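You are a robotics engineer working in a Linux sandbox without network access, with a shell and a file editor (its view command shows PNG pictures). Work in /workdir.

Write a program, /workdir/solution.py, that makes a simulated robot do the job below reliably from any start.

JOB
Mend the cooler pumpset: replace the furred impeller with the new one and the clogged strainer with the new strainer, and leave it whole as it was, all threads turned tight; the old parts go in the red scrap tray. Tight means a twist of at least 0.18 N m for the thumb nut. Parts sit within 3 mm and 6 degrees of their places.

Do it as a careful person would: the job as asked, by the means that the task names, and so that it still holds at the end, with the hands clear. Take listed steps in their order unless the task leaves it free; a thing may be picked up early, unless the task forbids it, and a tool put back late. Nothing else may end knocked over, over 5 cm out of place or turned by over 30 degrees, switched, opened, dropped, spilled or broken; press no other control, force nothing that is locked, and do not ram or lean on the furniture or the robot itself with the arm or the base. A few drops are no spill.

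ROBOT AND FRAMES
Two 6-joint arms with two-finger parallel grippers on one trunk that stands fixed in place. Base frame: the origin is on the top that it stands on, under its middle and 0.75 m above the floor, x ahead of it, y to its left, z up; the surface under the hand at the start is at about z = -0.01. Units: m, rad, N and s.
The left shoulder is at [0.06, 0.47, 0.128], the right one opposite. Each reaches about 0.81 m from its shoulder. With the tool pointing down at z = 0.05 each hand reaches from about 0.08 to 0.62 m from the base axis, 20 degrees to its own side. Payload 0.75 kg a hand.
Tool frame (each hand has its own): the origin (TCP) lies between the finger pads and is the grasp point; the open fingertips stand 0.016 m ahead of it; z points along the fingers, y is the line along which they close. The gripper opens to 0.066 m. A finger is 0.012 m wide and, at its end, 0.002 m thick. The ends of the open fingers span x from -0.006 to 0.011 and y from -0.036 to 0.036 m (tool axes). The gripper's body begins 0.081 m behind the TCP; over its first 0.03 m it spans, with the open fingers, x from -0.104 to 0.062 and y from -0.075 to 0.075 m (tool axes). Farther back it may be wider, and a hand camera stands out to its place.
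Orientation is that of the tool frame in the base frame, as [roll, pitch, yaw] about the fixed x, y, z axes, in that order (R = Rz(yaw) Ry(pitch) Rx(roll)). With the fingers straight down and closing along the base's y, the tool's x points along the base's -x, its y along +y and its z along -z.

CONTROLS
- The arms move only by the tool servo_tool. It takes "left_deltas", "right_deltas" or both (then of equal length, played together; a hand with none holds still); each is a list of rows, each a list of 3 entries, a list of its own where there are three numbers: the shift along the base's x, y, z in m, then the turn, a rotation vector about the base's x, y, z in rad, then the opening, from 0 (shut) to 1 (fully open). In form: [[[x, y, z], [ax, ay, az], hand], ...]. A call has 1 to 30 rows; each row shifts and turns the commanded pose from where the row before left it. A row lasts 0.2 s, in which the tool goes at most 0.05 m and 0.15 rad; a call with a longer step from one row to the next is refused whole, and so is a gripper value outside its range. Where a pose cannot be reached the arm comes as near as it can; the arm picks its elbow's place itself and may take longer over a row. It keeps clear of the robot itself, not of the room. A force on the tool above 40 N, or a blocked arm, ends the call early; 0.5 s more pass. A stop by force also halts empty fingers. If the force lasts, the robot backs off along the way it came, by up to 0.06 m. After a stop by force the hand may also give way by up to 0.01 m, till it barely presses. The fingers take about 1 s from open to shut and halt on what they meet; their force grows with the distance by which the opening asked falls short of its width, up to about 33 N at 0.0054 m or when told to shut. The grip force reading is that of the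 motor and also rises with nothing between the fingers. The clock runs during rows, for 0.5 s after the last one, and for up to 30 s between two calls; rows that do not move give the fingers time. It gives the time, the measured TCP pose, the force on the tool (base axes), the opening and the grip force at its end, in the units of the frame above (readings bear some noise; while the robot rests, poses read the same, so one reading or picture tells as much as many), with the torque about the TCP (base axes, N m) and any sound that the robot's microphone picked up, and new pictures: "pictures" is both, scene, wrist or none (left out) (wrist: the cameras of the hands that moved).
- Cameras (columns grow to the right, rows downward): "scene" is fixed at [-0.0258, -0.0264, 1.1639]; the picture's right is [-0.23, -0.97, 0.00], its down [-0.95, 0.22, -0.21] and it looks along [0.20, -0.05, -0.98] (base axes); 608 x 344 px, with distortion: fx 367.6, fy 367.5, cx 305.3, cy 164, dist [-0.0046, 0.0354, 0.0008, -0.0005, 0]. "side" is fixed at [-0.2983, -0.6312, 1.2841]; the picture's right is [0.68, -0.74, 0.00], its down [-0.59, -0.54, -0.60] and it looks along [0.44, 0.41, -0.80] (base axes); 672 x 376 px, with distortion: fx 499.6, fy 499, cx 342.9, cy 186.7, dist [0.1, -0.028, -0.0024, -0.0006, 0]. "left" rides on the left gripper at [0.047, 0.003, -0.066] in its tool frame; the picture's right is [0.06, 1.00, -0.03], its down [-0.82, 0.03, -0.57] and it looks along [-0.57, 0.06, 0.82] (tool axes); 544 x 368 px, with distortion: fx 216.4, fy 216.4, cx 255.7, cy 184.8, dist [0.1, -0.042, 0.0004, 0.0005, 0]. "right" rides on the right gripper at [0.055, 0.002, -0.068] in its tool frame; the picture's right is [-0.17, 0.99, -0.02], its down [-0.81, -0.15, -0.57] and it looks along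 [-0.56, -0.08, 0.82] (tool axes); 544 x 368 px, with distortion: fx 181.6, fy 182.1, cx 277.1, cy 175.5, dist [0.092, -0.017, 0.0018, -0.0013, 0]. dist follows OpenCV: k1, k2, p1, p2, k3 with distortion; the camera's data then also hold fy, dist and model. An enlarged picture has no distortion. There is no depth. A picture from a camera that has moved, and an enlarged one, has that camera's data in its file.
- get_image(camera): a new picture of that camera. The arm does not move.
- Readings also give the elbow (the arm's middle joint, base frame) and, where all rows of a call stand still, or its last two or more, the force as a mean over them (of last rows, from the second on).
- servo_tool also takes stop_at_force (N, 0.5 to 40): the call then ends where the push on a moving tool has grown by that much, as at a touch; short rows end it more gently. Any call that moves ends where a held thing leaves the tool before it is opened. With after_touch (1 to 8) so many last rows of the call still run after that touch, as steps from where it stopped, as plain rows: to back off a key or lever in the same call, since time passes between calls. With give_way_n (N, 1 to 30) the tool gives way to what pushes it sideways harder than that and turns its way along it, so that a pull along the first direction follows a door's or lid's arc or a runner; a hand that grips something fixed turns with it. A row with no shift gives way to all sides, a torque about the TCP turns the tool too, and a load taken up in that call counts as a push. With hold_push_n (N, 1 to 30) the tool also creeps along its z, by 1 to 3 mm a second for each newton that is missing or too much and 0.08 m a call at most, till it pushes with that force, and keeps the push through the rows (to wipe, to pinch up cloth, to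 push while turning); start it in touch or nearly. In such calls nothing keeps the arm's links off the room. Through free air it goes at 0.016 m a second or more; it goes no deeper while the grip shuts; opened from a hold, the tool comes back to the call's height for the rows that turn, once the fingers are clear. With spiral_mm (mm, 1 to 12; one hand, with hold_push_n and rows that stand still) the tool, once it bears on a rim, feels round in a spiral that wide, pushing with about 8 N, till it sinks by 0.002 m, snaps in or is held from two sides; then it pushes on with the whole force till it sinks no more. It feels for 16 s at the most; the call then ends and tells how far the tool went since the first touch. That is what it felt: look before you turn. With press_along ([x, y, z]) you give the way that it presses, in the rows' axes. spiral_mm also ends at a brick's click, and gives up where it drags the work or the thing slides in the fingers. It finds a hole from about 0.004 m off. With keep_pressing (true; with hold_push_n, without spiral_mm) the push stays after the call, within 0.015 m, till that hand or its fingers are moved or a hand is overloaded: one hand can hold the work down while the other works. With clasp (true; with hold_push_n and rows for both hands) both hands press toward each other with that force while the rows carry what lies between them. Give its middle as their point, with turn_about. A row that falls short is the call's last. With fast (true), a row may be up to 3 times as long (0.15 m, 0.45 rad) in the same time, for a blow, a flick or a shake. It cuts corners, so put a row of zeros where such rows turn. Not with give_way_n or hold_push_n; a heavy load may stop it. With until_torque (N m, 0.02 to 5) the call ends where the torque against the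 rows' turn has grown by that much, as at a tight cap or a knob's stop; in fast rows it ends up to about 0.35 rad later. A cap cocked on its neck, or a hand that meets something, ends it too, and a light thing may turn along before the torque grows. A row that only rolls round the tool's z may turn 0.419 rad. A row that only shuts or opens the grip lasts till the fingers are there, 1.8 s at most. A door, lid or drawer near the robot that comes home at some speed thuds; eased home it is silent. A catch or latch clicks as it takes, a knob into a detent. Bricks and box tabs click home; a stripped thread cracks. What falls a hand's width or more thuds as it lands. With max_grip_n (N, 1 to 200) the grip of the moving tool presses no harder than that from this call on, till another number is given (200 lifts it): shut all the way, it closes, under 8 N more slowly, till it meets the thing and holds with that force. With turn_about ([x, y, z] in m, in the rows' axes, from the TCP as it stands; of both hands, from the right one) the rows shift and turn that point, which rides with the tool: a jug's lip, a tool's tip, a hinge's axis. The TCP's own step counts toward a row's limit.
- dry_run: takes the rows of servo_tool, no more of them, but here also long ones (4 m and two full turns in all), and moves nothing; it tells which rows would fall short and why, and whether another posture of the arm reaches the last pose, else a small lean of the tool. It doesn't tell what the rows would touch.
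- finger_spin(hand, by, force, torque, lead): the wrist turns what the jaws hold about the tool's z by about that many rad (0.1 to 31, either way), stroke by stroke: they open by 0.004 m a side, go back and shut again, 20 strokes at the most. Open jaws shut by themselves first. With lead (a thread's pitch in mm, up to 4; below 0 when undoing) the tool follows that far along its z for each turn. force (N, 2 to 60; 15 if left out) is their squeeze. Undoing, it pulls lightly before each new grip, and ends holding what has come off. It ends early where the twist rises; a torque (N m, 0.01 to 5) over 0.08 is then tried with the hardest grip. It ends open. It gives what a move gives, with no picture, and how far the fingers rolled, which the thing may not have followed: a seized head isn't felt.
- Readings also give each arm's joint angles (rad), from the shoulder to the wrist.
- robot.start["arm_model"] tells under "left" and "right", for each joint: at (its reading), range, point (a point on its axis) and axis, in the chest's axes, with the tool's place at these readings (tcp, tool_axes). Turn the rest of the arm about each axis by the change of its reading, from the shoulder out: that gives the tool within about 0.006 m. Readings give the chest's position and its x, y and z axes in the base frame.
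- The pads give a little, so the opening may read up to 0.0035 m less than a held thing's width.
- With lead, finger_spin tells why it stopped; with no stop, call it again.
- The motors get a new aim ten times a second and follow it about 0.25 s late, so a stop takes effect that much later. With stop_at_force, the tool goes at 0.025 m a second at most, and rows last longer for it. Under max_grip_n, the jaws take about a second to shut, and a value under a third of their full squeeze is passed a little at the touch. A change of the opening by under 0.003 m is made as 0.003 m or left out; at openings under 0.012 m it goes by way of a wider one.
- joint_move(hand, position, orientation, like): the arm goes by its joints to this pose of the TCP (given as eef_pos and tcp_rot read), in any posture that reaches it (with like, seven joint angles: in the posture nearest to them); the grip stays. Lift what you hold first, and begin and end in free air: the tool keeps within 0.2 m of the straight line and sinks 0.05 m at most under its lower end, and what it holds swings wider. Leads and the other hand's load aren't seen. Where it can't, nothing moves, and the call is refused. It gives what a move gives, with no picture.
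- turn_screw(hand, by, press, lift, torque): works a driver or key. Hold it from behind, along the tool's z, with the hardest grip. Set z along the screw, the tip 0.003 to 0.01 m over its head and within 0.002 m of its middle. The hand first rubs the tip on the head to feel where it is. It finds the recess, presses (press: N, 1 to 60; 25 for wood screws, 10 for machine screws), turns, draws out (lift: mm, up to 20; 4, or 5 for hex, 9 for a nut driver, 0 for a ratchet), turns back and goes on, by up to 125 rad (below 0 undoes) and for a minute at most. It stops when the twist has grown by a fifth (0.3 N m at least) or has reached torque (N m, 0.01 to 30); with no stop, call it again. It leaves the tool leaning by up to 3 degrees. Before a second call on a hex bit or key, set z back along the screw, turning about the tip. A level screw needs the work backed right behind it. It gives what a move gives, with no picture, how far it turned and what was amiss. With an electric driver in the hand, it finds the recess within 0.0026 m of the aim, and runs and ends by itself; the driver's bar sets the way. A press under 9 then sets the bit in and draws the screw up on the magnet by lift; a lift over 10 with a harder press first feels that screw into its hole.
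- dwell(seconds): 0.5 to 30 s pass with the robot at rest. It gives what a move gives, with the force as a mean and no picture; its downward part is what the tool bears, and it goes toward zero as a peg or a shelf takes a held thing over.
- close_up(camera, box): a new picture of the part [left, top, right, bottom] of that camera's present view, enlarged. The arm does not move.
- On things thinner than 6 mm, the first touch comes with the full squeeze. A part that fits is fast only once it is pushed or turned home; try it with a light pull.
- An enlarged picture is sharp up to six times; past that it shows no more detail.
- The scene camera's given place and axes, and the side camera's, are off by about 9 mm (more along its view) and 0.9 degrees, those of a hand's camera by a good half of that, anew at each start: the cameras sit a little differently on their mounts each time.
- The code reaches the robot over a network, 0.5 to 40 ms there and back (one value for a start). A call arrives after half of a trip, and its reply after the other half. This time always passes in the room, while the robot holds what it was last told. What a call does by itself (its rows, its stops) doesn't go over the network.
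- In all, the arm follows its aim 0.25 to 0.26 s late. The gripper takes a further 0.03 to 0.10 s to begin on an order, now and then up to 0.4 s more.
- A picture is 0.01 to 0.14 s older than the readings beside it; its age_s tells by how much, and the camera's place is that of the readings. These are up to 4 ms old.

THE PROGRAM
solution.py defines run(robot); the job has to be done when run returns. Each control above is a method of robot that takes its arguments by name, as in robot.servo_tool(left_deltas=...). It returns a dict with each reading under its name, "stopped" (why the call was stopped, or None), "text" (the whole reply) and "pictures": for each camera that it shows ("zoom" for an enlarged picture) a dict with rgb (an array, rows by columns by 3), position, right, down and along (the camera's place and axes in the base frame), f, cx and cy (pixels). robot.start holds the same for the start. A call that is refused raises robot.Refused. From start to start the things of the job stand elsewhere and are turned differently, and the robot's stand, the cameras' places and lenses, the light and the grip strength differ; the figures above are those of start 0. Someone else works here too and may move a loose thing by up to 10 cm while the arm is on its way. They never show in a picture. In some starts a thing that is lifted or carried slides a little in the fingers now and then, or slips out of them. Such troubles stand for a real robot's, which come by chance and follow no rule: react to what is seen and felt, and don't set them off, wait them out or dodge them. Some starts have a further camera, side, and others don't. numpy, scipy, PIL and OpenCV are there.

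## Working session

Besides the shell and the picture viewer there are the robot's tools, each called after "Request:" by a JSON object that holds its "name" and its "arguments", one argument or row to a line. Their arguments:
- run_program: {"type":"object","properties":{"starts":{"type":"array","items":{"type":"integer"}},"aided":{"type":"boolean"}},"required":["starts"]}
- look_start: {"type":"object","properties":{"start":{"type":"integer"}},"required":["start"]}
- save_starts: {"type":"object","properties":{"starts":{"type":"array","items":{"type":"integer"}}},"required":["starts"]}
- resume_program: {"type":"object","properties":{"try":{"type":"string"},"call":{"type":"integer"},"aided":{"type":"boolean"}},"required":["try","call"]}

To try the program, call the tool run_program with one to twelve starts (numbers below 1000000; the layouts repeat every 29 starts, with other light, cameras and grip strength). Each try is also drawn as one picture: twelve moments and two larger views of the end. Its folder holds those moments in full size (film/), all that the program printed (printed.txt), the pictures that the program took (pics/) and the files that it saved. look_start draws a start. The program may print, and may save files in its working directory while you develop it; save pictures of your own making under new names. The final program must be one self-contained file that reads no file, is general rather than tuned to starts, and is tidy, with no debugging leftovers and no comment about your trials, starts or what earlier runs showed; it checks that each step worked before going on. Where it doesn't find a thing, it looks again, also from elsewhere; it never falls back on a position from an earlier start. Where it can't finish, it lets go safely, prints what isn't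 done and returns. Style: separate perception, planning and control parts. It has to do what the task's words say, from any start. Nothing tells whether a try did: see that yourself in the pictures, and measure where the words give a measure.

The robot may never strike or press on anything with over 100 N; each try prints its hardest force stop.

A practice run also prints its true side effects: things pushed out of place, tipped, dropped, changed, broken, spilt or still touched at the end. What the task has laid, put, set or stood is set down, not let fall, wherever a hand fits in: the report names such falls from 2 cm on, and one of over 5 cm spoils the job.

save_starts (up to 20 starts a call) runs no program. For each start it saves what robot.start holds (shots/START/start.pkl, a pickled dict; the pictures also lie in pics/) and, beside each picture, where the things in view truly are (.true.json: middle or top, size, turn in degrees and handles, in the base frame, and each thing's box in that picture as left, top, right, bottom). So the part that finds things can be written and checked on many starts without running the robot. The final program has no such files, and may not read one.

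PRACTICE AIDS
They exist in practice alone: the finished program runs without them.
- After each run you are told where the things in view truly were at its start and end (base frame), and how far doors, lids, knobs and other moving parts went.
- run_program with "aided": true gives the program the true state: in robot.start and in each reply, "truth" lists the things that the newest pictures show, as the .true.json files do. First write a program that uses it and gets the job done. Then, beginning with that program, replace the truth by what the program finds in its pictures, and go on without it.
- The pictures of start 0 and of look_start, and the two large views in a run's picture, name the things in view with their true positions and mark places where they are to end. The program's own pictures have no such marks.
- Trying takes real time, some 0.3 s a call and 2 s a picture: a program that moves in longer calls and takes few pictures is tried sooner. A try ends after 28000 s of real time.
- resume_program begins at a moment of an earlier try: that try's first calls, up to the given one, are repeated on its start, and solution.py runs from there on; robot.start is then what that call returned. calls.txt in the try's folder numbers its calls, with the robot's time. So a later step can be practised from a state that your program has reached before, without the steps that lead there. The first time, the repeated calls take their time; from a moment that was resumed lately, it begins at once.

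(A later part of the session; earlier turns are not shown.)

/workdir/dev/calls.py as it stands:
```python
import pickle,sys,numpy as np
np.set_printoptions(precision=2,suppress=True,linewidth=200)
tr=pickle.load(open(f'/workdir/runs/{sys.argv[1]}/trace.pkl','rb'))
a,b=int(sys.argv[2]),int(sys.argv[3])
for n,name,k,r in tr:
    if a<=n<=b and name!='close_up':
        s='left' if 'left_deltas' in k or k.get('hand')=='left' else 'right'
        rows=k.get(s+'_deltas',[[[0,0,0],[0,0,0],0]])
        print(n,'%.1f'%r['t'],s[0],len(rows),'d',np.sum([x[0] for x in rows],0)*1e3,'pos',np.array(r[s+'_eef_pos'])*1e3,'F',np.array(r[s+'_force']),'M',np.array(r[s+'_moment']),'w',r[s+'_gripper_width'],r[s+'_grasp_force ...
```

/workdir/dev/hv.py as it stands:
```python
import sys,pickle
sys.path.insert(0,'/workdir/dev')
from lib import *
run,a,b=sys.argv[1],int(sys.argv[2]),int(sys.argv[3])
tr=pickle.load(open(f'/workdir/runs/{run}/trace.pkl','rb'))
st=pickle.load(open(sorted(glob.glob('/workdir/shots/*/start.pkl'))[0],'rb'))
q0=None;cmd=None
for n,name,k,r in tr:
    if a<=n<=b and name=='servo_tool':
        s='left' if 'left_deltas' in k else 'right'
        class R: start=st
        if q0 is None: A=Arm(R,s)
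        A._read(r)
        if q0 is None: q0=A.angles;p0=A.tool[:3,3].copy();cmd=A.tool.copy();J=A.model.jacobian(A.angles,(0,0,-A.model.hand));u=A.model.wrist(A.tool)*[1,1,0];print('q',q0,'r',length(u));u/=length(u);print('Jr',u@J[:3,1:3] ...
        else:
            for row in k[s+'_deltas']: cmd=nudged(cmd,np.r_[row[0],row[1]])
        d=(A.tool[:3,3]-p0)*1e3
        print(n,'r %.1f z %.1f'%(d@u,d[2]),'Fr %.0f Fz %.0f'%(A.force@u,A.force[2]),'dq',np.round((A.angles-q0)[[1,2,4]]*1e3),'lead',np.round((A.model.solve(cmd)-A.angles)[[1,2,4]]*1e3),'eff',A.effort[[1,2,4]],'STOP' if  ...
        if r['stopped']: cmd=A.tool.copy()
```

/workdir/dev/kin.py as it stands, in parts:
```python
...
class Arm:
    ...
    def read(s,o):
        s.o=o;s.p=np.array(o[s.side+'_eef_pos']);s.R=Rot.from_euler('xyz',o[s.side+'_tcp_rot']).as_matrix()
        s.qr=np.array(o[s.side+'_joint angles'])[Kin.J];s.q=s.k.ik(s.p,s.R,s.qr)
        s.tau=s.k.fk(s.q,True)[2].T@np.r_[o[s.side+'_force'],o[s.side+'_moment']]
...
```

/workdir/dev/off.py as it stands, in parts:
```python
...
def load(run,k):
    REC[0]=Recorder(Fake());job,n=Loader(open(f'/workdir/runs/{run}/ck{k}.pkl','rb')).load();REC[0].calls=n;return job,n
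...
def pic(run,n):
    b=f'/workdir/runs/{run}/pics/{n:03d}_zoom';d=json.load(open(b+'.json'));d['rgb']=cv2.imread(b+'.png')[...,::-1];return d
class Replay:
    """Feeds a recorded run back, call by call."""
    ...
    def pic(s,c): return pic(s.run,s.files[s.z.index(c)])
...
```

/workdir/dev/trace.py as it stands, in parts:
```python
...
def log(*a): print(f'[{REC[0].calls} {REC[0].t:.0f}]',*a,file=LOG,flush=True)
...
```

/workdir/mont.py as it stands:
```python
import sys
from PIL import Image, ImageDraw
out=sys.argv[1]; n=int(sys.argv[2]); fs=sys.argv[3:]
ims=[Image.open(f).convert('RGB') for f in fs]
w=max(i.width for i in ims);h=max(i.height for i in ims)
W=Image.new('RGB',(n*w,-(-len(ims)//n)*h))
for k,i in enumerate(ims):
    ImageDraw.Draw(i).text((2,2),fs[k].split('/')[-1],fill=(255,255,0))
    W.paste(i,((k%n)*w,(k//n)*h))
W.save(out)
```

View /tmp/m.png

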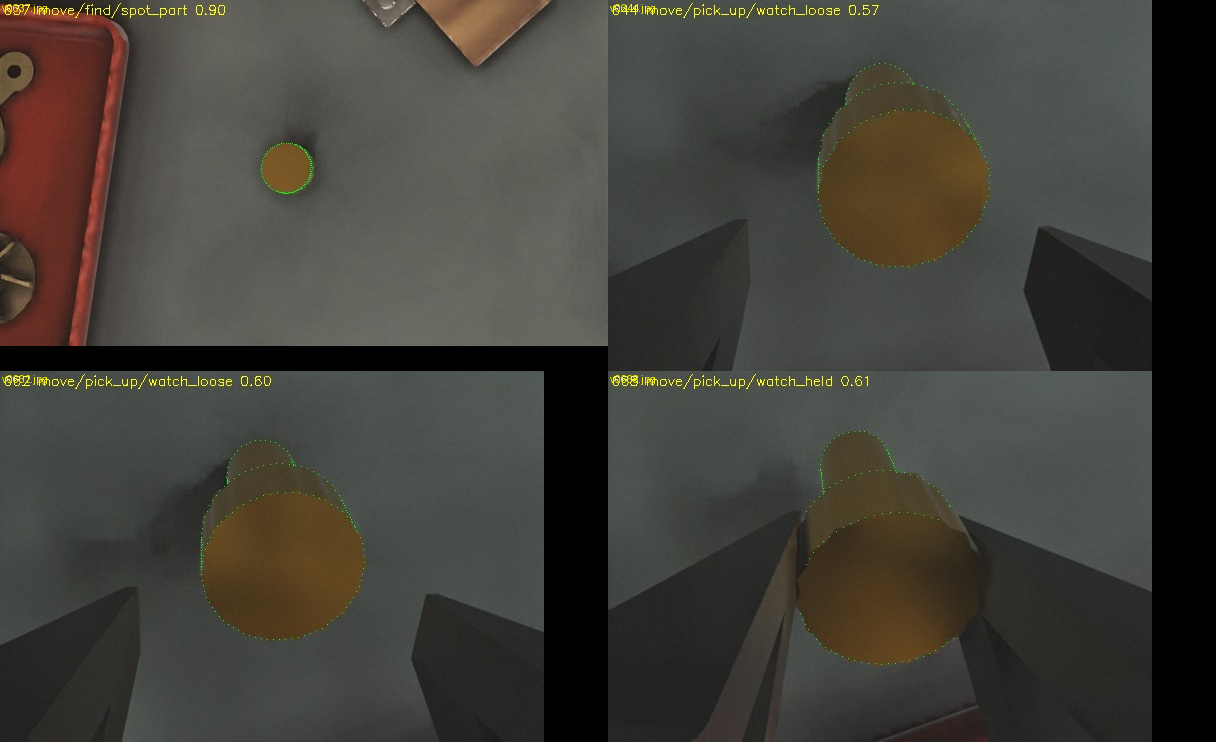

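```bash
cd /workdir && cat > dev/att.py <<'E'
import re,sys,glob,pickle,numpy as np
R=[]
for d in sorted(sum([glob.glob(f'/workdir/runs/{p}*') for p in sys.argv[1:]],[])):
    t=open(d+'/log.txt').read();tr={c:(k,r) for c,n,k,r in pickle.load(open(d+'/trace.pkl','rb'))}
    for blk in re.split(r'\] plan ',t)[1:]:
        blk=blk.split('=====')[0];m=re.match(r'(\w+ ?\w*) (left|right) cost (\S+) slant (\S+) to pump',blk)
        if not m: continue
        fs=re.findall(r'\[(\d+) \d+\] feed',blk)
        if not fs: continue
        q=tr[int(fs[0])][1][m[2]+'_joint angles']
        R.append((q[3],m[1].split()[-1][:3],len(fs)//2,m[4],d.split('start')[1]))
for kind in ('imp','cov','str','nut'):
    print(kind,' '.join(f'{q:.2f}:{n}'+(f'/{s}' if float(s) else '')+(f'(s{d})' if n>2 else '') for q,k,n,s,d in sorted(R) if k==kind))
E
python3 dev/att.py 024
```

```text
imp 0.85:1 0.89:1/24 0.98:2/24 0.98:2 1.10:1 1.13:1 1.19:1/12 1.26:1 1.26:1 1.35:1 1.38:1/12
cov 0.77:1 0.98:1 1.04:1 1.10:1 1.10:1 1.13:1 1.22:1 1.24:1 1.26:1 1.31:1 1.40:1
str 0.74:1/12 0.75:4/12(s37) 0.81:1/12 0.96:2 0.98:7/-36(s41) 0.99:14/-36(s41) 1.00:2 1.03:1 1.17:2/12 1.20:1 1.21:1 1.34:0/36 1.39:1
nut 0.80:1 0.81:1/-12 0.90:1/-12 0.90:1/-12 0.90:1/-12 0.94:1 0.94:1 0.99:2 1.02:2 1.07:1 1.07:1 1.11:2 1.18:2 1.21:2 1.24:2 1.28:2/12 1.31:1 1.33:1 1.34:2 1.40:2 1.47:1 1.56:1
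```

```bash
cd /workdir && f(){ printf "runs/024_start$1/v%04d.jpg" $(grep bright runs/024_start$1/log.txt | sed -n "$2p" | cut -c2-4); }; python3 mont.py /tmp/m.png 2 $(f 5 1) $(f 30 1) $(f 37 1) $(f 32 1); for a in "30 364 380" "37 455 461" "5 418 423"; do set -- $a; grep -E "^\[$3 " runs/024_start$1/log.txt | tail -1 | cut -c1-80; python3 dev/hv.py 024_start$1 $2 $3 | tail -n +3 | sed -E 's/dq.*eff/eff/'; done
```

```text
364 r 0.0 z 0.0 Fr -9 Fz 1 eff [ 2.4   0.39 -0.22] 
365 r 0.1 z 0.1 Fr -20 Fz -9 eff [-0.33 -1.9   0.45] 
366 r 0.1 z 0.2 Fr -23 Fz -11 eff [-0.79 -2.3   0.51] 
367 r -0.4 z 0.8 Fr -22 Fz -25 eff [-8.68 -6.47  0.47] 
368 r -0.4 z 0.9 Fr -2 Fz -23 eff [-11.26  -6.06   0.5 ] 
369 r -0.5 z 1.0 Fr 20 Fz -17 eff [-12.54  -4.97  -0.19] 
370 r -0.4 z 0.9 Fr -13 Fz -1 eff [2.53 0.4  0.3 ] STOP
371 r -0.4 z 0.9 Fr 3 Fz -1 eff [-0.36  0.15 -0.04] 
372 r -0.4 z 1.0 Fr 5 Fz -2 eff [-1.48 -0.4  -0.22] 
373 r -0.4 z 1.0 Fr 4 Fz -7 eff [-3.96 -1.84 -0.17] 
374 r -0.4 z 1.1 Fr -27 Fz -21 eff [-5.58 -5.3   0.39] 
375 r -0.4 z 1.6 Fr -9 Fz -22 eff [-9.49 -5.73  0.34] 
376 r -0.4 z 2.9 Fr -4 Fz -28 eff [-13.49  -7.52   0.31] 
377 r -0.4 z 3.7 Fr 5 Fz -28 eff [-15.33  -7.72   0.33] 
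378 r -0.4 z 3.7 Fr -17 Fz -8 eff [-0.37 -1.45  0.41] STOP
379 r -0.4 z 3.6 Fr 11 Fz 7 eff [ 1.86  2.02 -0.23] 
380 r -0.4 z 3.6 Fr -14 Fz -1 eff [2.69 0.42 0.25] 
[461 602] heave left 12.3 F [5.4 7.8 3.2] wound [ 0.33  2.65  5.78  4.   -2.2   
456 r 0.0 z 0.0 Fr 5 Fz 15 eff [ 7.08  4.71 -0.15] 
457 r -0.1 z -4.3 Fr 8 Fz 17 eff [ 7.62  5.41 -0.29] 
458 r -0.3 z -12.2 Fr -3 Fz 14 eff [8.6  4.68 0.31] 
459 r -0.1 z -12.5 Fr 14 Fz 24 eff [10.03  7.44 -0.44] 
460 r -0.1 z -12.6 Fr 16 Fz 30 eff [13.11  9.51 -0.45] 
461 r -0.3 z -12.3 Fr 9 Fz 3 eff [ 0.35  1.44 -0.2 ] STOP
[423 547] heave left 11.5 F [  7.9 -11.1   9. ] wound [-2.25 12.73  9.17 -0.58 -
419 r 0.0 z 0.0 Fr 18 Fz 21 eff [ 7.02  6.01 -0.33] 
420 r 0.2 z -6.5 Fr -11 Fz 13 eff [10.27  4.74  0.19] 
421 r 0.5 z -7.9 Fr 7 Fz 23 eff [10.33  6.56 -0.53] 
422 r 0.7 z -8.4 Fr 13 Fz 30 eff [12.85  8.61 -0.55] 
423 r 0.4 z -9.2 Fr 14 Fz 9 eff [ 1.67  2.29 -0.69] STOP
```

View /tmp/m.png

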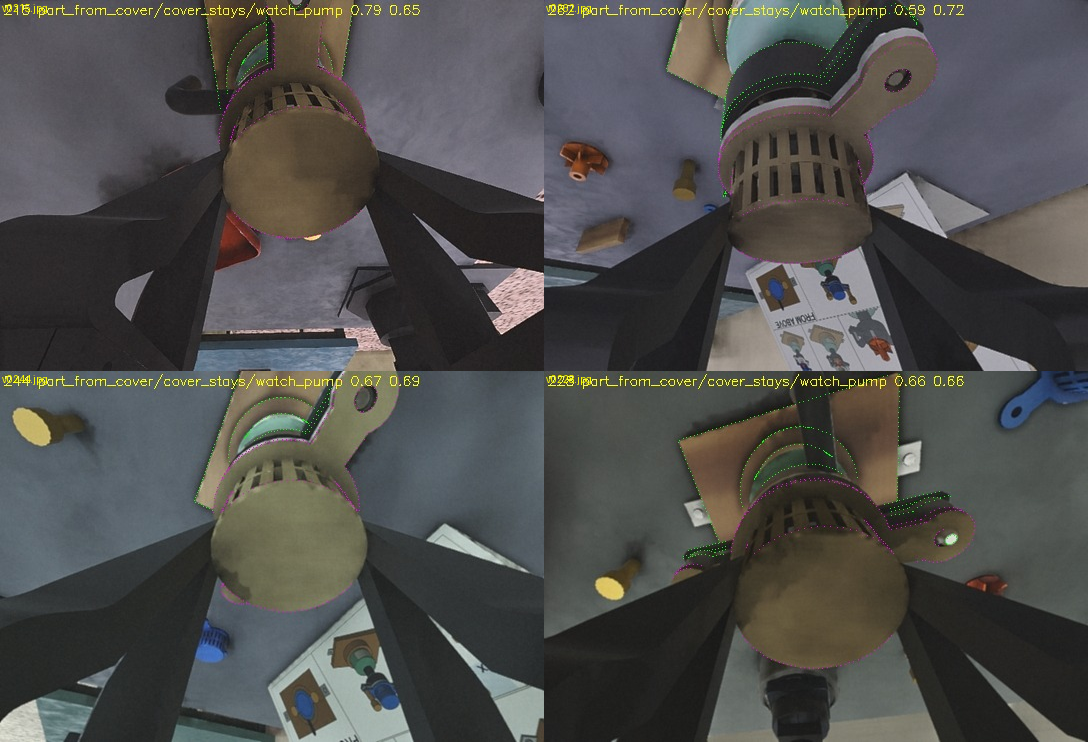

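```bash
cd /workdir && cat > /tmp/t3.py <<'E'
exec(open('/workdir/dev/off.py').read())
import re
rows=[]
for run in ('024_start5','024_start37'):
    t=open(f'/workdir/runs/{run}/log.txt').read().split('===== 3')[1].split('=====')[0]
    cs=[int(c) for c in re.findall(r'\[(\d+) \d+\] watch_held',t)][:5];R=Replay(run)
    rows.append(np.hstack([np.clip(R.pic(c)['rgb'][:220,140:400]*1.5,0,255).astype(np.uint8) for c in cs]))
    print('\n'.join(re.sub(' +',' ',l.split('rel')[1]) for l in t.split('\n') if 'rel [' in l))
cv2.imwrite('/tmp/m.png',np.vstack(rows)[...,::-1])
E
python3 /tmp/t3.py; python3 dev/calls.py 024_start5 215 256 | awk 'NR%2==0' | sed -E 's/ d \[[^]]*\]//' | tr -s ' '
```

```text
 [-0.93 -1.03 13.21] tilt [-0.14 -0.54] yaw -0.2
 [-1.02 -0.86 7.15] tilt [-0.04 -0.85] yaw 0.2
 [-1.6 -1.09 10.31] tilt [-1.01 -0.7 ] yaw 0.4
 [ 0.56 0.9 13.63] tilt [-0.87 -0.67] yaw -0.9
 [ 1.46 0.42 31.84] tilt [-1.1 -0.72] yaw -0.8
 [-2.12 -0.96 12.43] tilt [-1.5 -0.31] yaw 0.0
 [-5.96 0.35 14.14] tilt [-3.1 0.55] yaw -0.3
 [-5.12 2.31 13.58] tilt [-3.09 1.8 ] yaw -0.9
 [ 0.6 1.86 12.48] tilt [-0.87 2.98] yaw -0.4
 [ 0.2 3.48 26.03] tilt [-0.67 2.78] yaw -0.3
217 318.6 l 3 pos [332.9 23.1 175.9] F [ 8.6 -20.9 7.6] M [ 0.23 0.24 -0.02] w 0.0526 33.2 q 
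219 320.8 l 3 pos [333.1 23.3 175.8] F [-7.8 -6.6 -1.6] M [0.12 0.08 0.14] w 0.0526 32.8 q 
221 323.0 l 3 pos [333.4 23.6 175.9] F [-21.3 4.7 -10.4] M [-0.29 -0.09 0.32] w 0.0526 32.6 q 
223 325.2 l 3 pos [333.9 24. 175.7] F [-12.4 -18.3 1.5] M [0.02 0.14 0.39] w 0.0526 33.3 q 
225 327.4 l 3 pos [333.9 24.1 175.6] F [-22.2 -13.4 -2.5] M [-0.18 0.05 0.64] w 0.0526 33.3 q 
227 329.9 l 4 pos [331.2 23.2 172.8] F [ 13.1 -18.7 6.4] M [ 0.25 0.29 -0.02] w 0.0526 33.1 q 
230 332.2 l 3 pos [330.4 22.2 170.5] F [ 9.1 -4.8 2.4] M [ 0.25 0.11 -0.17] w 0.0526 33.2 q 
232 334.4 l 3 pos [330. 21.5 171.1] F [ 0.7 19.8 -10.7] M [-0.46 -0.27 -0.35] w 0.0526 33.2 q 
234 336.6 l 3 pos [329.7 21.3 170.8] F [ 26.8 -14. 9.6] M [ 0.53 0.04 -0.5 ] w 0.0526 32.7 q 
236 338.8 l 3 pos [329.5 21.2 171.2] F [ 10.6 26.6 -12. ] M [-0.51 -0.36 -0.55] w 0.0526 33.1 q 
238 341.1 l 3 pos [329.4 20.6 171.7] F [22.6 13.2 -3.4] M [ 0.37 -0.25 -0.72] w 0.0526 32.5 q 
240 343.3 l 3 pos [329.3 20.4 172. ] F [24.7 18. -6. ] M [ 0.07 -0.14 -0.7 ] w 0.0527 32.5 q 
242 345.5 l 2 pos [330.4 22. 171.5] F [-9.7 17.9 -8.5] M [-0.34 -0.11 -0.02] w 0.0526 33.1 q 
245 347.6 l 3 pos [332.1 22.8 177.4] F [ 7.1 -13.3 5.8] M [ 0.22 0.19 -0.03] w 0.0526 32.6 q 
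247 349.8 l 3 pos [332.5 23.1 177.3] F [-6.8 -2.7 -0.7] M [-0.2 -0.13 0.12] w 0.0526 33.6 q 
249 352.1 l 3 pos [332.9 23.1 177.4] F [-16. 2.6 -6.2] M [-0.16 -0.09 0.28] w 0.0526 33.0 q 
251 354.3 l 3 pos [333.4 23.5 177.5] F [-19.5 -3.6 -4. ] M [-0.05 0.08 0.35] w 0.0526 33.9 q 
253 356.5 l 3 pos [333.5 23.6 177.4] F [-20.3 -11.5 0.4] M [-0.1 0.19 0.55] w 0.0526 32.7 q 
255 358.7 l 3 pos [333.5 23.6 177.4] F [-19.2 -22.1 4.4] M [0.11 0.3 0.62] w 0.0526 33.4 q 
```

View /tmp/m.png

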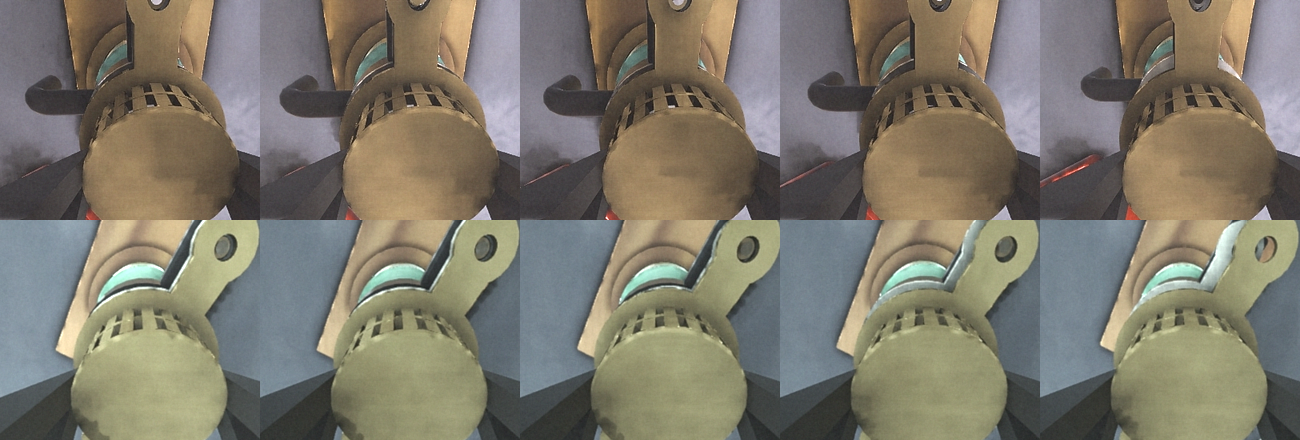

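```bash
cd /workdir && wc -l src/*.py && cat build.sh && cat src/h_job.py
```

```text
   93 src/a_geometry.py
   86 src/b_shape.py
  175 src/c_parts.py
  197 src/d_view.py
  273 src/e_table.py
  268 src/f_plan.py
  266 src/g_arm.py
  551 src/h_job.py
 1909 total
#!/bin/bash
cd /workdir; cat src/[a-z]_*.py > solution.py; for f in "$@"; do cat dev/$f.py >> solution.py; done; python3 -m py_compile solution.py
# ======================================================================================
# Control: what a hand does with a part
# ======================================================================================

END_OF_ROLL = 2.7
SNUG, FIRM, TIGHT = 0.17, 0.28, 0.36   # twists as the wrist reads them, friction included
SEATED = 1.8


class Worker:
    """One hand at work on the bench."""

    def __init__(self, hand, bench):
        self.hand, self.bench = hand, bench

    # ---- moving about

    def travel(self, target, without=None):
        hand = self.hand
        load = apply(hand.hold, hand.held.bounds) if hand.held else None
        obstacles = Obstacles(self.bench.heights(without or hand.held))
        hand.glide(*plan_route(hand.model, hand.tool, target, obstacles, load))

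    def stand_back(self):
        if length(self.hand.error(self.hand.rest)[:3]) > 0.03:
            self.travel(self.hand.rest)

    def withdraw(self):
        """Get clear after a mishap; what is loose in the fingers stays in them."""
        hand = self.hand
        hand.relax()
        if hand.held is None or hand.held.mounted:
            hand.grip(hand.width + 0.008 * (hand.opening == 0))
        if hand.tool[2, 3] < hand.rest[2, 3] - 0.05:
            hand.glide(up(0.04) @ hand.tool, pace=0.008)

    def prepare(self):
        hand = self.hand
        hand.glide(up(max(0.0, 0.3 - hand.tool[2, 3])) @ hand.tool, hand.rest)
        hand.grip(0.04)
        for turn in (0.0, 0.8, -0.8, 1.6, -1.6, 2.4):
            hand.roll(turn)
            if hand.calibrate():
                return
        raise Trouble(f"the {hand.side} camera does not show its fingers")

    # ---- looking

    def watch_pump(self, part=None, frame=None, reach=0.0):
        """Find the pump anew, and return the view, which also shows a part that is at this frame."""
        hand, stack = self.hand, self.bench.stack(part)
        points = apply(hand.pump, corners(32, 60, 0, 25) * self.bench.scale * MM)
        view = hand.view(np.vstack([points, apply(frame, part.bounds)]) if part else points, reach / 2)
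        view.obstacles = [(part.shape, frame)] if part else []
        fit = refine(view, stack, hand.pump, 5, spread=(0.005,) * 3 + (0.02,) * 3)
        if reach or fit.support < 0.5:
            wide = reach > 0.02
            guesses = [up(height * MM) @ hand.pump @ spin(yaw * DEG)
                       for height in (range(-18, 19, 6) if wide else (-5, 0, 5))
                       for yaw in (range(-9, 10, 3) if wide else (-2, 0, 2))]
            spread = (0.02,) * 3 + (0.08 if wide else 0.03,) * 3
            fit = max(fit, search(view, stack, guesses, max(reach, 0.012), spread, 8 if wide else 3), key=Fit.score)
        if fit.score() < 0.45 and reach < 0.05:
            return self.watch_pump(part, frame, 0.05)
        if fit.score() < 0.35:
            raise Trouble("the pump is not where it should be")
        hand.pump = fit.frame
        view.obstacles = [(stack, hand.pump), (casing_shade(self.bench.scale), hand.pump)]
        return view

    def meet_pump(self):
        """Find the pump with this hand's camera."""
        hand, bench = self.hand, self.bench
        hand.pump = bench.pump
        hand.grip(0.066)
        self.travel(viewpoint(hand.model, apply(hand.pump, [0, 0, 0.06 * bench.scale + 0.055])))
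        self.watch_pump(reach=0.07)
        hand.glide(viewpoint(hand.model, apply(hand.pump, [0, 0, 0.06 * bench.scale + 0.04])))
        self.watch_pump(reach=0.015)

    def gauge_scale(self):
        """The pump's true scale, from two views with the camera on opposite sides."""
        hand, eyes, rays = self.hand, [], []
        for roll in (-1.4, 1.4):
            hand.roll(roll)
            eyes.append(self.watch_pump(reach=0.012).camera[:3, 3])
            rays.append(hand.pump[:3, 3] - eyes[-1])
        base, spread = eyes[1] - eyes[0], rays[0] - rays[1]
        return self.bench.scale * np.clip(base @ spread / (spread @ spread), 0.96, 1.04)

    def watch_mounted(self, part, rises=(0.0,), reach=0.0):
        """Measure how high a part sits on the pump."""
        hand = self.hand
        view = self.watch_pump(part, hand.pump @ part.seat(part.rise + rises[-1]), reach)
        spread = (0.001, 0.001, 0.005, 0.04, 0.04, 0.1)
        fit = max((refine(view, part.shape, hand.pump @ part.seat(part.rise + rise), 6, spread=spread)
                   for rise in rises), key=Fit.score)
        if fit.support < 0.4:
            raise Trouble(f"the {part.name} is not seen on the pump")
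        part.rise = offset(hand.pump @ part.seat(), fit.frame)[2] / part.unit
        return fit.frame

    def watch_held(self, view=None):
        """Measure how the part lies in the fingers."""
        hand, part = self.hand, self.hand.held
        frame = hand.tool @ hand.hold
        view = view or hand.view(apply(frame, part.bounds))
        spread = (0.003, 0.003, 0.003, 0.04, 0.04, 0.04)
        fit = refine(view, part.shape, frame, 6, spread=spread)
        if fit.support < 0.55 or length(gap(frame, fit.frame)[:3]) > 0.002:
            guesses = [hand.tool @ up(depth * MM) @ pitch(tilt * DEG) @ hand.hold
                       for depth in (-4, 0, 4, 8) for tilt in range(-18, 19, 6)]
            fit = max(fit, search(view, part.shape, guesses, 0.008, spread), key=Fit.score)
        if fit.support < 0.35:
            raise Trouble(f"the {part.name} is not seen in the fingers")
        hand.hold = inverse(hand.tool) @ fit.frame

    def watch_over_pump(self, seat, reach=0.0):
        """Measure how far the held part is from a seat on the pump."""
        hand = self.hand
        self.watch_held(self.watch_pump(hand.held, hand.tool @ hand.hold, reach))
        return offset(hand.pump @ seat, hand.tool @ hand.hold)

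    def cover_stays(self):
        """Whether the light cover, not the dark casing, shows below the strainer that is being lifted."""
        hand, strainer, cover = self.hand, self.hand.held, self.bench.parts["cover"]
        view = self.watch_pump(strainer, hand.tool @ hand.hold)
        self.watch_held(view)
        frame, outline = hand.tool @ hand.hold, cover.shape.samples[:, :3] * [1, 1, 0] * cover.unit
        strainer.rise = offset(hand.pump @ strainer.seat(), frame)[2] / strainer.unit
        view.obstacles = []
        basket = view.brightness(apply(frame @ up(STRAINER.height * cover.unit), 0.3 * outline))
        view.obstacles = [(strainer.shape, frame), (cover.shape, frame @ inverse(strainer.seat()))]
        return view.brightness(apply(hand.pump @ up(0.003), outline)) > 0.65 * basket

    def watch_loose(self, part, frame, reach):
        """Measure where a part rests on the table."""
        view, to_map = self.hand.view(apply(frame, part.bounds), reach), self.hand.mapped(np.eye(4))
        view.obstacles = [(self.bench.stack(), inverse(to_map) @ self.bench.pump)]
        ground, tilt = part.resting(to_map @ frame)
        ground = inverse(to_map) @ ground
        prior = frame if tilt else pose(frame[:3, 3], ground[:3, :3])
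        fit = refine(view, part.shape, frame, 6, prior, LYING if tilt % 180 else UPRIGHT)
        if fit.support < 0.6:
            grounds = [up(height * MM) @ ground for height in (-9, 0, 9)]
            fit = max(fit, find_resting(view, part, grounds, reach), key=Fit.score)
        if fit.score() < 0.4:
            raise Trouble(f"the {part.name} is not where it was")
        part.frame = to_map @ fit.frame
        return fit.frame

    # ---- taking

    def open_for(self, part):
        self.hand.grip(part.kind.grip * part.unit + (0.009 if part.kind is NUT and part.mounted else 0.014))

    def close_on(self, part, frame, force=200):
        hand = self.hand
        hand.relax()
        hand.grip(0, force)
        if abs(hand.width + 0.001 - part.kind.grip * part.unit) > 0.004:
            raise Trouble(f"the fingers missed the {part.name}")
        hand.held, hand.hold = part, inverse(hand.tool) @ frame

    def pick_up(self, part, grasp):
        hand = self.hand
        frame = hand.expect(part.frame)
        self.open_for(part)
        self.travel(up(0.065) @ frame @ grasp, part)
        seen = self.watch_loose(part, frame, 0.03)
        if length(gap(frame, seen)[:3]) > 0.03 or length(gap(frame, seen)[3:]) > 0.3:
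            raise Trouble(f"the {part.name} has been moved")
        hand.settle(up(0.026) @ seen @ grasp, tolerance(1.5, 3, 1.5, 2), tries=3)
        seen = self.watch_loose(part, seen, 0.008)
        hand.settle(seen @ grasp, tolerance(1, 1.2, 1, 2))
        self.close_on(part, seen)
        hand.glide(up(0.02) @ hand.tool, pace=0.01)
        part.frame = None
        self.watch_held()

    def go_over(self, part, grasp):
        """Bring the open fingers to just above a part on the pump."""
        hand = self.hand
        self.open_for(part)
        self.travel(up(0.045) @ hand.pump @ part.seat(part.rise) @ grasp, part)
        self.watch_mounted(part, (3.0, 0.0), 0.015)
        hand.settle(up(0.025) @ hand.pump @ part.seat(part.rise) @ grasp, tolerance(1.5, 3, 1.5, 2), tries=3)
        frame = self.watch_mounted(part)
        hand.settle(up(0.023) @ frame @ grasp, tolerance(1.8, 6, 2, 3), tries=3)
        return frame

    def take_off(self, part, grasp):
        hand = self.hand
        frame = self.go_over(part, grasp)
        hand.settle(frame @ grasp, tolerance(0.9, 1.2, 1, 2))
        self.close_on(part, frame)
        if part.kind is STRAINER:
            self.part_from_cover(part)
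        self.draw_off(part)

    def pull_up(self, way):
        hand = self.hand
        way = hand.feed(up(way) @ hand.tool, 0.005, step=0.003, push=8.0)
        for _ in range(4):
            way = hand.heave(way) if way > 0.002 else way
            if way < 0.002:
                return
            hand.relax()
        raise Trouble(f"the {hand.held.name} does not come off")

    def part_from_cover(self, strainer):
        """Lift the strainer on its studs; if the cover clings to it, shove it against them till it lets go."""
        for rise, force in ((10, 26), (10, -28), (12, 31), (14, -31)):
            self.pull_up(max(rise - strainer.rise, 0.1) * strainer.unit)
            if self.cover_stays():
                return
            self.hand.shove(force)

    def draw_off(self, part):
        hand = self.hand
        self.pull_up(max(part.kind.entry - part.kind.seat - part.rise, 0) * part.unit + 0.004)
        part.mounted, part.rise = False, 0.0
        hand.glide(up(0.012) @ hand.tool, pace=0.01)
        self.watch_held()

    # ---- putting down

    def let_go(self):
        hand = self.hand
        hand.relax()
        self.open_for(hand.held)
        hand.glide(up(0.032) @ hand.tool, pace=0.008)

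    def set_down(self, place):
        hand, part, tray = self.hand, self.hand.held, self.bench.tray
        frame = place.frame
        if place.where == "tray":
            local = inverse(tray.frame) @ frame
            for height in (0.11, 0.07, 0.07, 0.07):
                self.travel(up(height) @ hand.expect(tray.frame @ local) @ inverse(hand.hold))
                if tray.follow(TopView(hand.overview(), TRAY_RIM)) < 0.012 and height < 0.1:
                    break
            frame = tray.frame @ local
        self.travel(up(0.04) @ hand.expect(frame) @ inverse(hand.hold))
        self.watch_held()
        goal = hand.expect(frame) @ inverse(hand.hold)
        hand.glide(up(0.03) @ goal, up(0.016) @ goal, pace=0.01)
        if hand.feed(up(-0.016) @ goal, 0.005, push=4.0) < 0.001:
            raise Trouble(f"nothing bears the {part.name}")
        frame = hand.tool @ hand.hold
        part.frame = hand.mapped(frame)
        self.let_go()
        self.watch_loose(part, frame, 0.012)

    def fit_on(self, place):
        """Put the held part on its shaft or studs."""
        hand, part = self.hand, self.hand.held
        seat = inverse(self.bench.pump) @ place.frame
        entry = (part.kind.entry - part.kind.seat) * part.unit

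        def above(height, aside=(0, 0)):
            return hand.pump @ pose([*aside, height]) @ seat @ inverse(hand.hold)

        self.travel(above(entry + 0.028))
        self.watch_over_pump(seat, 0.015)
        limits = tolerance(0.6, 2.0, 1.2, 0.6 if part.kind.ears else 2.5)
        for attempt in range(14):
            aside = 0.0003 * np.sqrt(max(attempt - 2, 0)) * np.array([np.cos(2.4 * attempt), np.sin(2.4 * attempt)])
            hand.glide(above(entry + 0.009), pace=0.008)
            self.watch_over_pump(seat)
            hand.settle(above(entry + 0.004, aside), limits, hand.hold[:3, 3])
            self.watch_over_pump(seat)
            hand.feed(above(entry - 0.005, aside), 0.0035, hand.hold[:3, 3], steer=True, push=8.0)
            depth = entry - self.watch_over_pump(seat)[2]
            if part.kind is IMPELLER and 0.001 < depth < 0.004:
                hand.heave(-0.006, most=26.0)
                depth = entry - self.watch_over_pump(seat)[2]
            if depth > (0.004 if part.kind is IMPELLER else 0.003):
                return self.press_home(part, seat)
            hand.relax()
            self.pull_up(0.006 + max(depth, 0))
            self.watch_over_pump(seat)
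        raise Trouble(f"the {part.name} does not go on")

    def press_home(self, part, seat):
        """Push a part down its shaft or studs as far as it goes, and let go of it."""
        hand = self.hand
        part.mounted = True
        hand.feed(up(-0.024) @ hand.tool, 0.005, push=6.0)
        rise = part.rise = self.watch_over_pump(seat)[2] / part.unit
        for count, push in enumerate(part.kind.pushes):
            if rise > SEATED - 0.4 or (part.kind is IMPELLER and not count):
                hand.heave(-rise * part.unit - 0.012, most=push)
                hand.relax()
                rise = part.rise = self.watch_over_pump(seat)[2] / part.unit
        self.let_go()
        self.watch_mounted(part, (-rise, 0.0))
        if 0 < part.rise - rise < 2.5:
            part.rise = rise

    # ---- threads

    def nut_grasp(self, nut, roll):
        """The grasp of a nut on the pump with the wrist at this angle."""
        grasp = grasp_of(nut, 0.0)
        return grasp @ spin(roll - self.hand.model.solve(self.hand.pump @ nut.seat(nut.rise) @ grasp)[5])

    def grip_nut(self, nut, roll, force):
        hand = self.hand
        self.open_for(nut)
        hand.roll(roll)
        frame = hand.pump @ nut.seat(nut.rise)
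        hand.settle(frame @ self.nut_grasp(nut, roll), tolerance(0.8, 2, 1, 9), tries=4)
        self.close_on(nut, frame, force)

    def unscrew(self, nut):
        hand = self.hand
        self.go_over(nut, self.nut_grasp(nut, END_OF_ROLL))
        for _ in range(16):
            self.grip_nut(nut, END_OF_ROLL, 200 if nut.rise < 0.6 else 16)
            start = hand.tool[2, 3]
            hand.roll(-END_OF_ROLL)
            nut.rise += 0.8 * THREAD_PITCH
            if nut.rise > 0.7 * THREAD_LENGTH:
                hand.feed(up(0.009) @ hand.tool, 0.005, step=0.003, push=8.0)
                if hand.tool[2, 3] > start + 0.004:
                    rise = self.watch_over_pump(nut.seat())[2] / nut.unit
                    if rise > THREAD_LENGTH + 2.5:
                        nut.rise = rise
                        hand.grip(0)
                        return self.draw_off(nut)
                hand.relax()
            self.watch_mounted(nut)
        raise Trouble(f"the {nut.name} does not come off its thread")

    def screw_down(self, nut):
        """Turn a nut down; says whether it came tight on its seat."""
        hand, tight = self.hand, False
        self.go_over(nut, self.nut_grasp(nut, -END_OF_ROLL))
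        for _ in range(14):
            starting = nut.rise > 0.7 * THREAD_LENGTH
            self.grip_nut(nut, -END_OF_ROLL, 12 if starting else 200)
            if starting:
                hand.feed(up(-0.008) @ hand.tool, 0.0015, step=0.001)
            tight = self.wind(2 * END_OF_ROLL if nut.rise > 3.0 else 0.3)
            nut.rise -= 0.5 * THREAD_PITCH
            self.watch_mounted(nut)
            if tight:
                break
        self.let_go()
        return tight and nut.rise < SEATED + 0.7

    def wind(self, stride):
        """Turn the held nut by one stroke, feeling its twist after each stride; says whether it is tight."""
        hand, firm = self.hand, 0
        while hand.command[5] < END_OF_ROLL - 0.1:
            aim = hand.angles[5] + hand.wound[5] + (0.06 if hand.effort[5] > SNUG else stride)
            if hand.roll(min(aim, END_OF_ROLL), rest=2):
                raise Trouble(f"the {hand.side} hand was stopped in its turn")
            firm += hand.effort[5] > FIRM
            if firm > (1 if hand.effort[5] > TIGHT else 6):
                return True
        return False


# ======================================================================================
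# The job
# ======================================================================================

class Job:
    def __init__(self, robot):
        self.mishaps = (Trouble, robot.Refused)
        self.bench = Bench(robot)
        self.hands = [Hand(robot, "left"), Hand(robot, "right")]
        self.workers = {hand: Worker(hand, self.bench) for hand in self.hands}

    def steps(self):
        return [("look over the bench", self.look_over),
                ("take off the right nut", self.remove_nut, "right nut"),
                ("take off the left nut", self.remove_nut, "left nut"),
                ("scrap the clogged strainer", self.scrap, "clogged strainer"),
                ("take off the cover", self.move, "cover", "table"),
                ("scrap the furred impeller", self.scrap, "clogged strainer", "furred impeller"),
                ("fit the new impeller", self.move, "new impeller", "pump"),
                ("put the cover back", self.move, "cover", "pump"),
                ("fit the new strainer", self.move, "new strainer", "pump"),
                ("put the right nut on", self.move, "right nut", "pump"),
                ("turn the right nut tight", self.fasten_nut, "right nut"),
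                ("put the left nut on", self.move, "left nut", "pump"),
                ("turn the left nut tight", self.fasten_nut, "left nut"),
                ("see that the old parts lie in the tray", self.scrap, "clogged strainer", "furred impeller")]

    def survey(self):
        for worker in self.workers.values():
            worker.stand_back()
        self.bench.survey()

    def nearest_hand(self, frame):
        return min(self.hands, key=lambda hand: length(hand.model.wrist(hand.expect(frame) @ DOWN)))

    def find(self, name, spot):
        """Look for a thing from above and, failing that, with the hands' cameras."""
        if spot(self.bench.scene):
            return
        for hand in reversed(self.hands):
            found = False
            for tool in lookouts(hand, Obstacles(self.bench.heights())):
                self.workers[hand].travel(tool)
                found = spot(hand)
                if found:
                    break
            self.survey()
            if found or spot(self.bench.scene):
                return
        raise Trouble(f"the {name} is nowhere to be seen")

    def look_over(self):
        bench = self.bench
        for worker in self.workers.values():
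            worker.prepare()
        bench.survey()
        self.find("pump", bench.spot_pump)
        first = self.nearest_hand(bench.pump)
        for hand in sorted(self.hands, key=lambda hand: hand is not first):
            worker = self.workers[hand]
            worker.meet_pump()
            if hand is first:
                bench.scale = worker.gauge_scale()
                bench.parts = pumpset(bench.scale)
                worker.watch_pump(reach=0.012)
            worker.stand_back()
        shift = pose((np.mean([hand.pump[:3, 3] for hand in self.hands], axis=0) - bench.pump[:3, 3]) * [1, 1, 0])
        bench.scene.correction, bench.pump = shift @ bench.scene.correction, shift @ bench.pump
        bench.pump[2, 3] = TABLE + RIM_HEIGHT * MM * bench.scale
        for hand in self.hands:
            hand.register(hand.pump, bench.pump)
        bench.survey()
        self.find("scrap tray", bench.spot_tray)
        for part in bench.parts.values():
            if not part.mounted:
                self.find(part.name, lambda eye: bench.spot_part(eye, part))

    def places(self, part, where, hands):
        bench = self.bench
        if where == "pump":
            count = part.kind.symmetry or 12
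            turns = [0.0] if part.kind is COVER else np.arange(count) * 2 * np.pi / count
            return [Place(bench.pump @ part.seat() @ spin(turn), "pump") for turn in turns]
        if where == "tray":
            others = [disc for other in bench.parts.values() if other is not part and bench.in_tray(other)
                      for disc in other.discs(inverse(bench.tray.frame) @ other.frame)]
            return tray_places(bench.tray, part, others)
        free = bench.seen & (bench.heights() == 0) & (distance_from(bench.pump[:3, 3]) > 0.11)
        return parking_places(free, part, (bench.pump @ part.seat())[:3, 3], hands)

    def park(self, hand):
        """Put what a hand holds on the table, upright if its grasp allows."""
        part = hand.held
        targets = [Place(frame @ part.posture(tilt), where, cost + tilt)
                   for frame, where, cost in self.places(part, "table", [hand]) for tilt in part.kind.tilts]
        carry = plan_delivery(hand, part, inverse(hand.hold), targets, Obstacles(self.bench.heights(part)))
        if not carry.hand:
            raise Trouble(f"no place for the {part.name} is within reach")
        self.workers[hand].set_down(carry.target)

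    def remove_nut(self, name):
        nut = self.bench.parts[name]
        if nut.mounted:
            self.survey()
            hand = self.nearest_hand(self.bench.pump @ nut.seat())
            self.workers[hand].unscrew(nut)
            self.park(hand)

    def fasten_nut(self, name):
        nut = self.bench.parts[name]
        self.move(name, "pump")
        hand = self.nearest_hand(self.bench.pump @ nut.seat())
        for other in self.hands:
            if other is not hand:
                self.workers[other].stand_back()
        if not self.workers[hand].screw_down(nut):
            self.remove_nut(name)
            raise Trouble(f"the {name} did not run down its thread")

    def plan(self, part, where, toll):
        bench, (left, right) = self.bench, self.hands
        source = Place(bench.pump @ part.seat(part.rise), "pump") if part.mounted else Place(part.frame, "table")
        targets = self.places(part, where, [self.nearest_hand(source.frame)])
        stops = [self.places(part, "table", hands) for hands in ([left, right], [left], [right])]
        obstacles = Obstacles(bench.heights(part), part.kind.grip * part.unit + 0.018)
        carry = plan_relay(self.hands, part, source, targets, stops, obstacles, toll)
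        if not carry.hand:
            raise Trouble(f"the {part.name} is out of reach")
        return carry

    def is_at(self, part, where):
        if where == "pump":
            return part.mounted and (part.kind is NUT or part.rise < SEATED)
        return not part.mounted and (where == "table" or self.bench.in_tray(part))

    def move(self, name, where):
        part = self.bench.parts[name]
        for toll in (10, 30, 100, 100, 100):
            if where != "tray" and self.is_at(part, where):
                return
            self.survey()
            if not part.mounted:
                self.find(name, lambda eye: self.bench.spot_part(eye, part))
            if self.is_at(part, where):
                return
            carry = self.plan(part, where, toll)
            worker = self.workers[carry.hand]
            (worker.take_off if part.mounted else worker.pick_up)(part, carry.grasp)
            (worker.fit_on if carry.target.where == "pump" else worker.set_down)(carry.target)
        raise Trouble(f"the {name} can't be brought to the {where}")

    def scrap(self, *names):
        for name in names:
            self.move(name, "tray")

    def recover(self):
        """Empty the hands and stand back."""
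        for hand, worker in self.workers.items():
            worker.withdraw()
            if hand.held:
                self.park(hand)
            worker.stand_back()

    def attempt(self, text, action, *arguments):
        """Do a step, trying again after a mishap; says whether it got done."""
        for _ in range(6):
            try:
                action(*arguments)
                return True
            except self.mishaps as trouble:
                print(f"Trying to {text}: {trouble}.")
            for _ in range(3):
                try:
                    self.recover()
                    break
                except self.mishaps as trouble:
                    print(f"Trying to get clear: {trouble}.")
        return False


def run(robot):
    job = Job(robot)
    steps = job.steps()
    while steps and job.attempt(*steps[0]):
        steps.pop(0)
    print("Not done: " + "; ".join(step[0] for step in steps) + "." if steps else "The pumpset is mended.")
```

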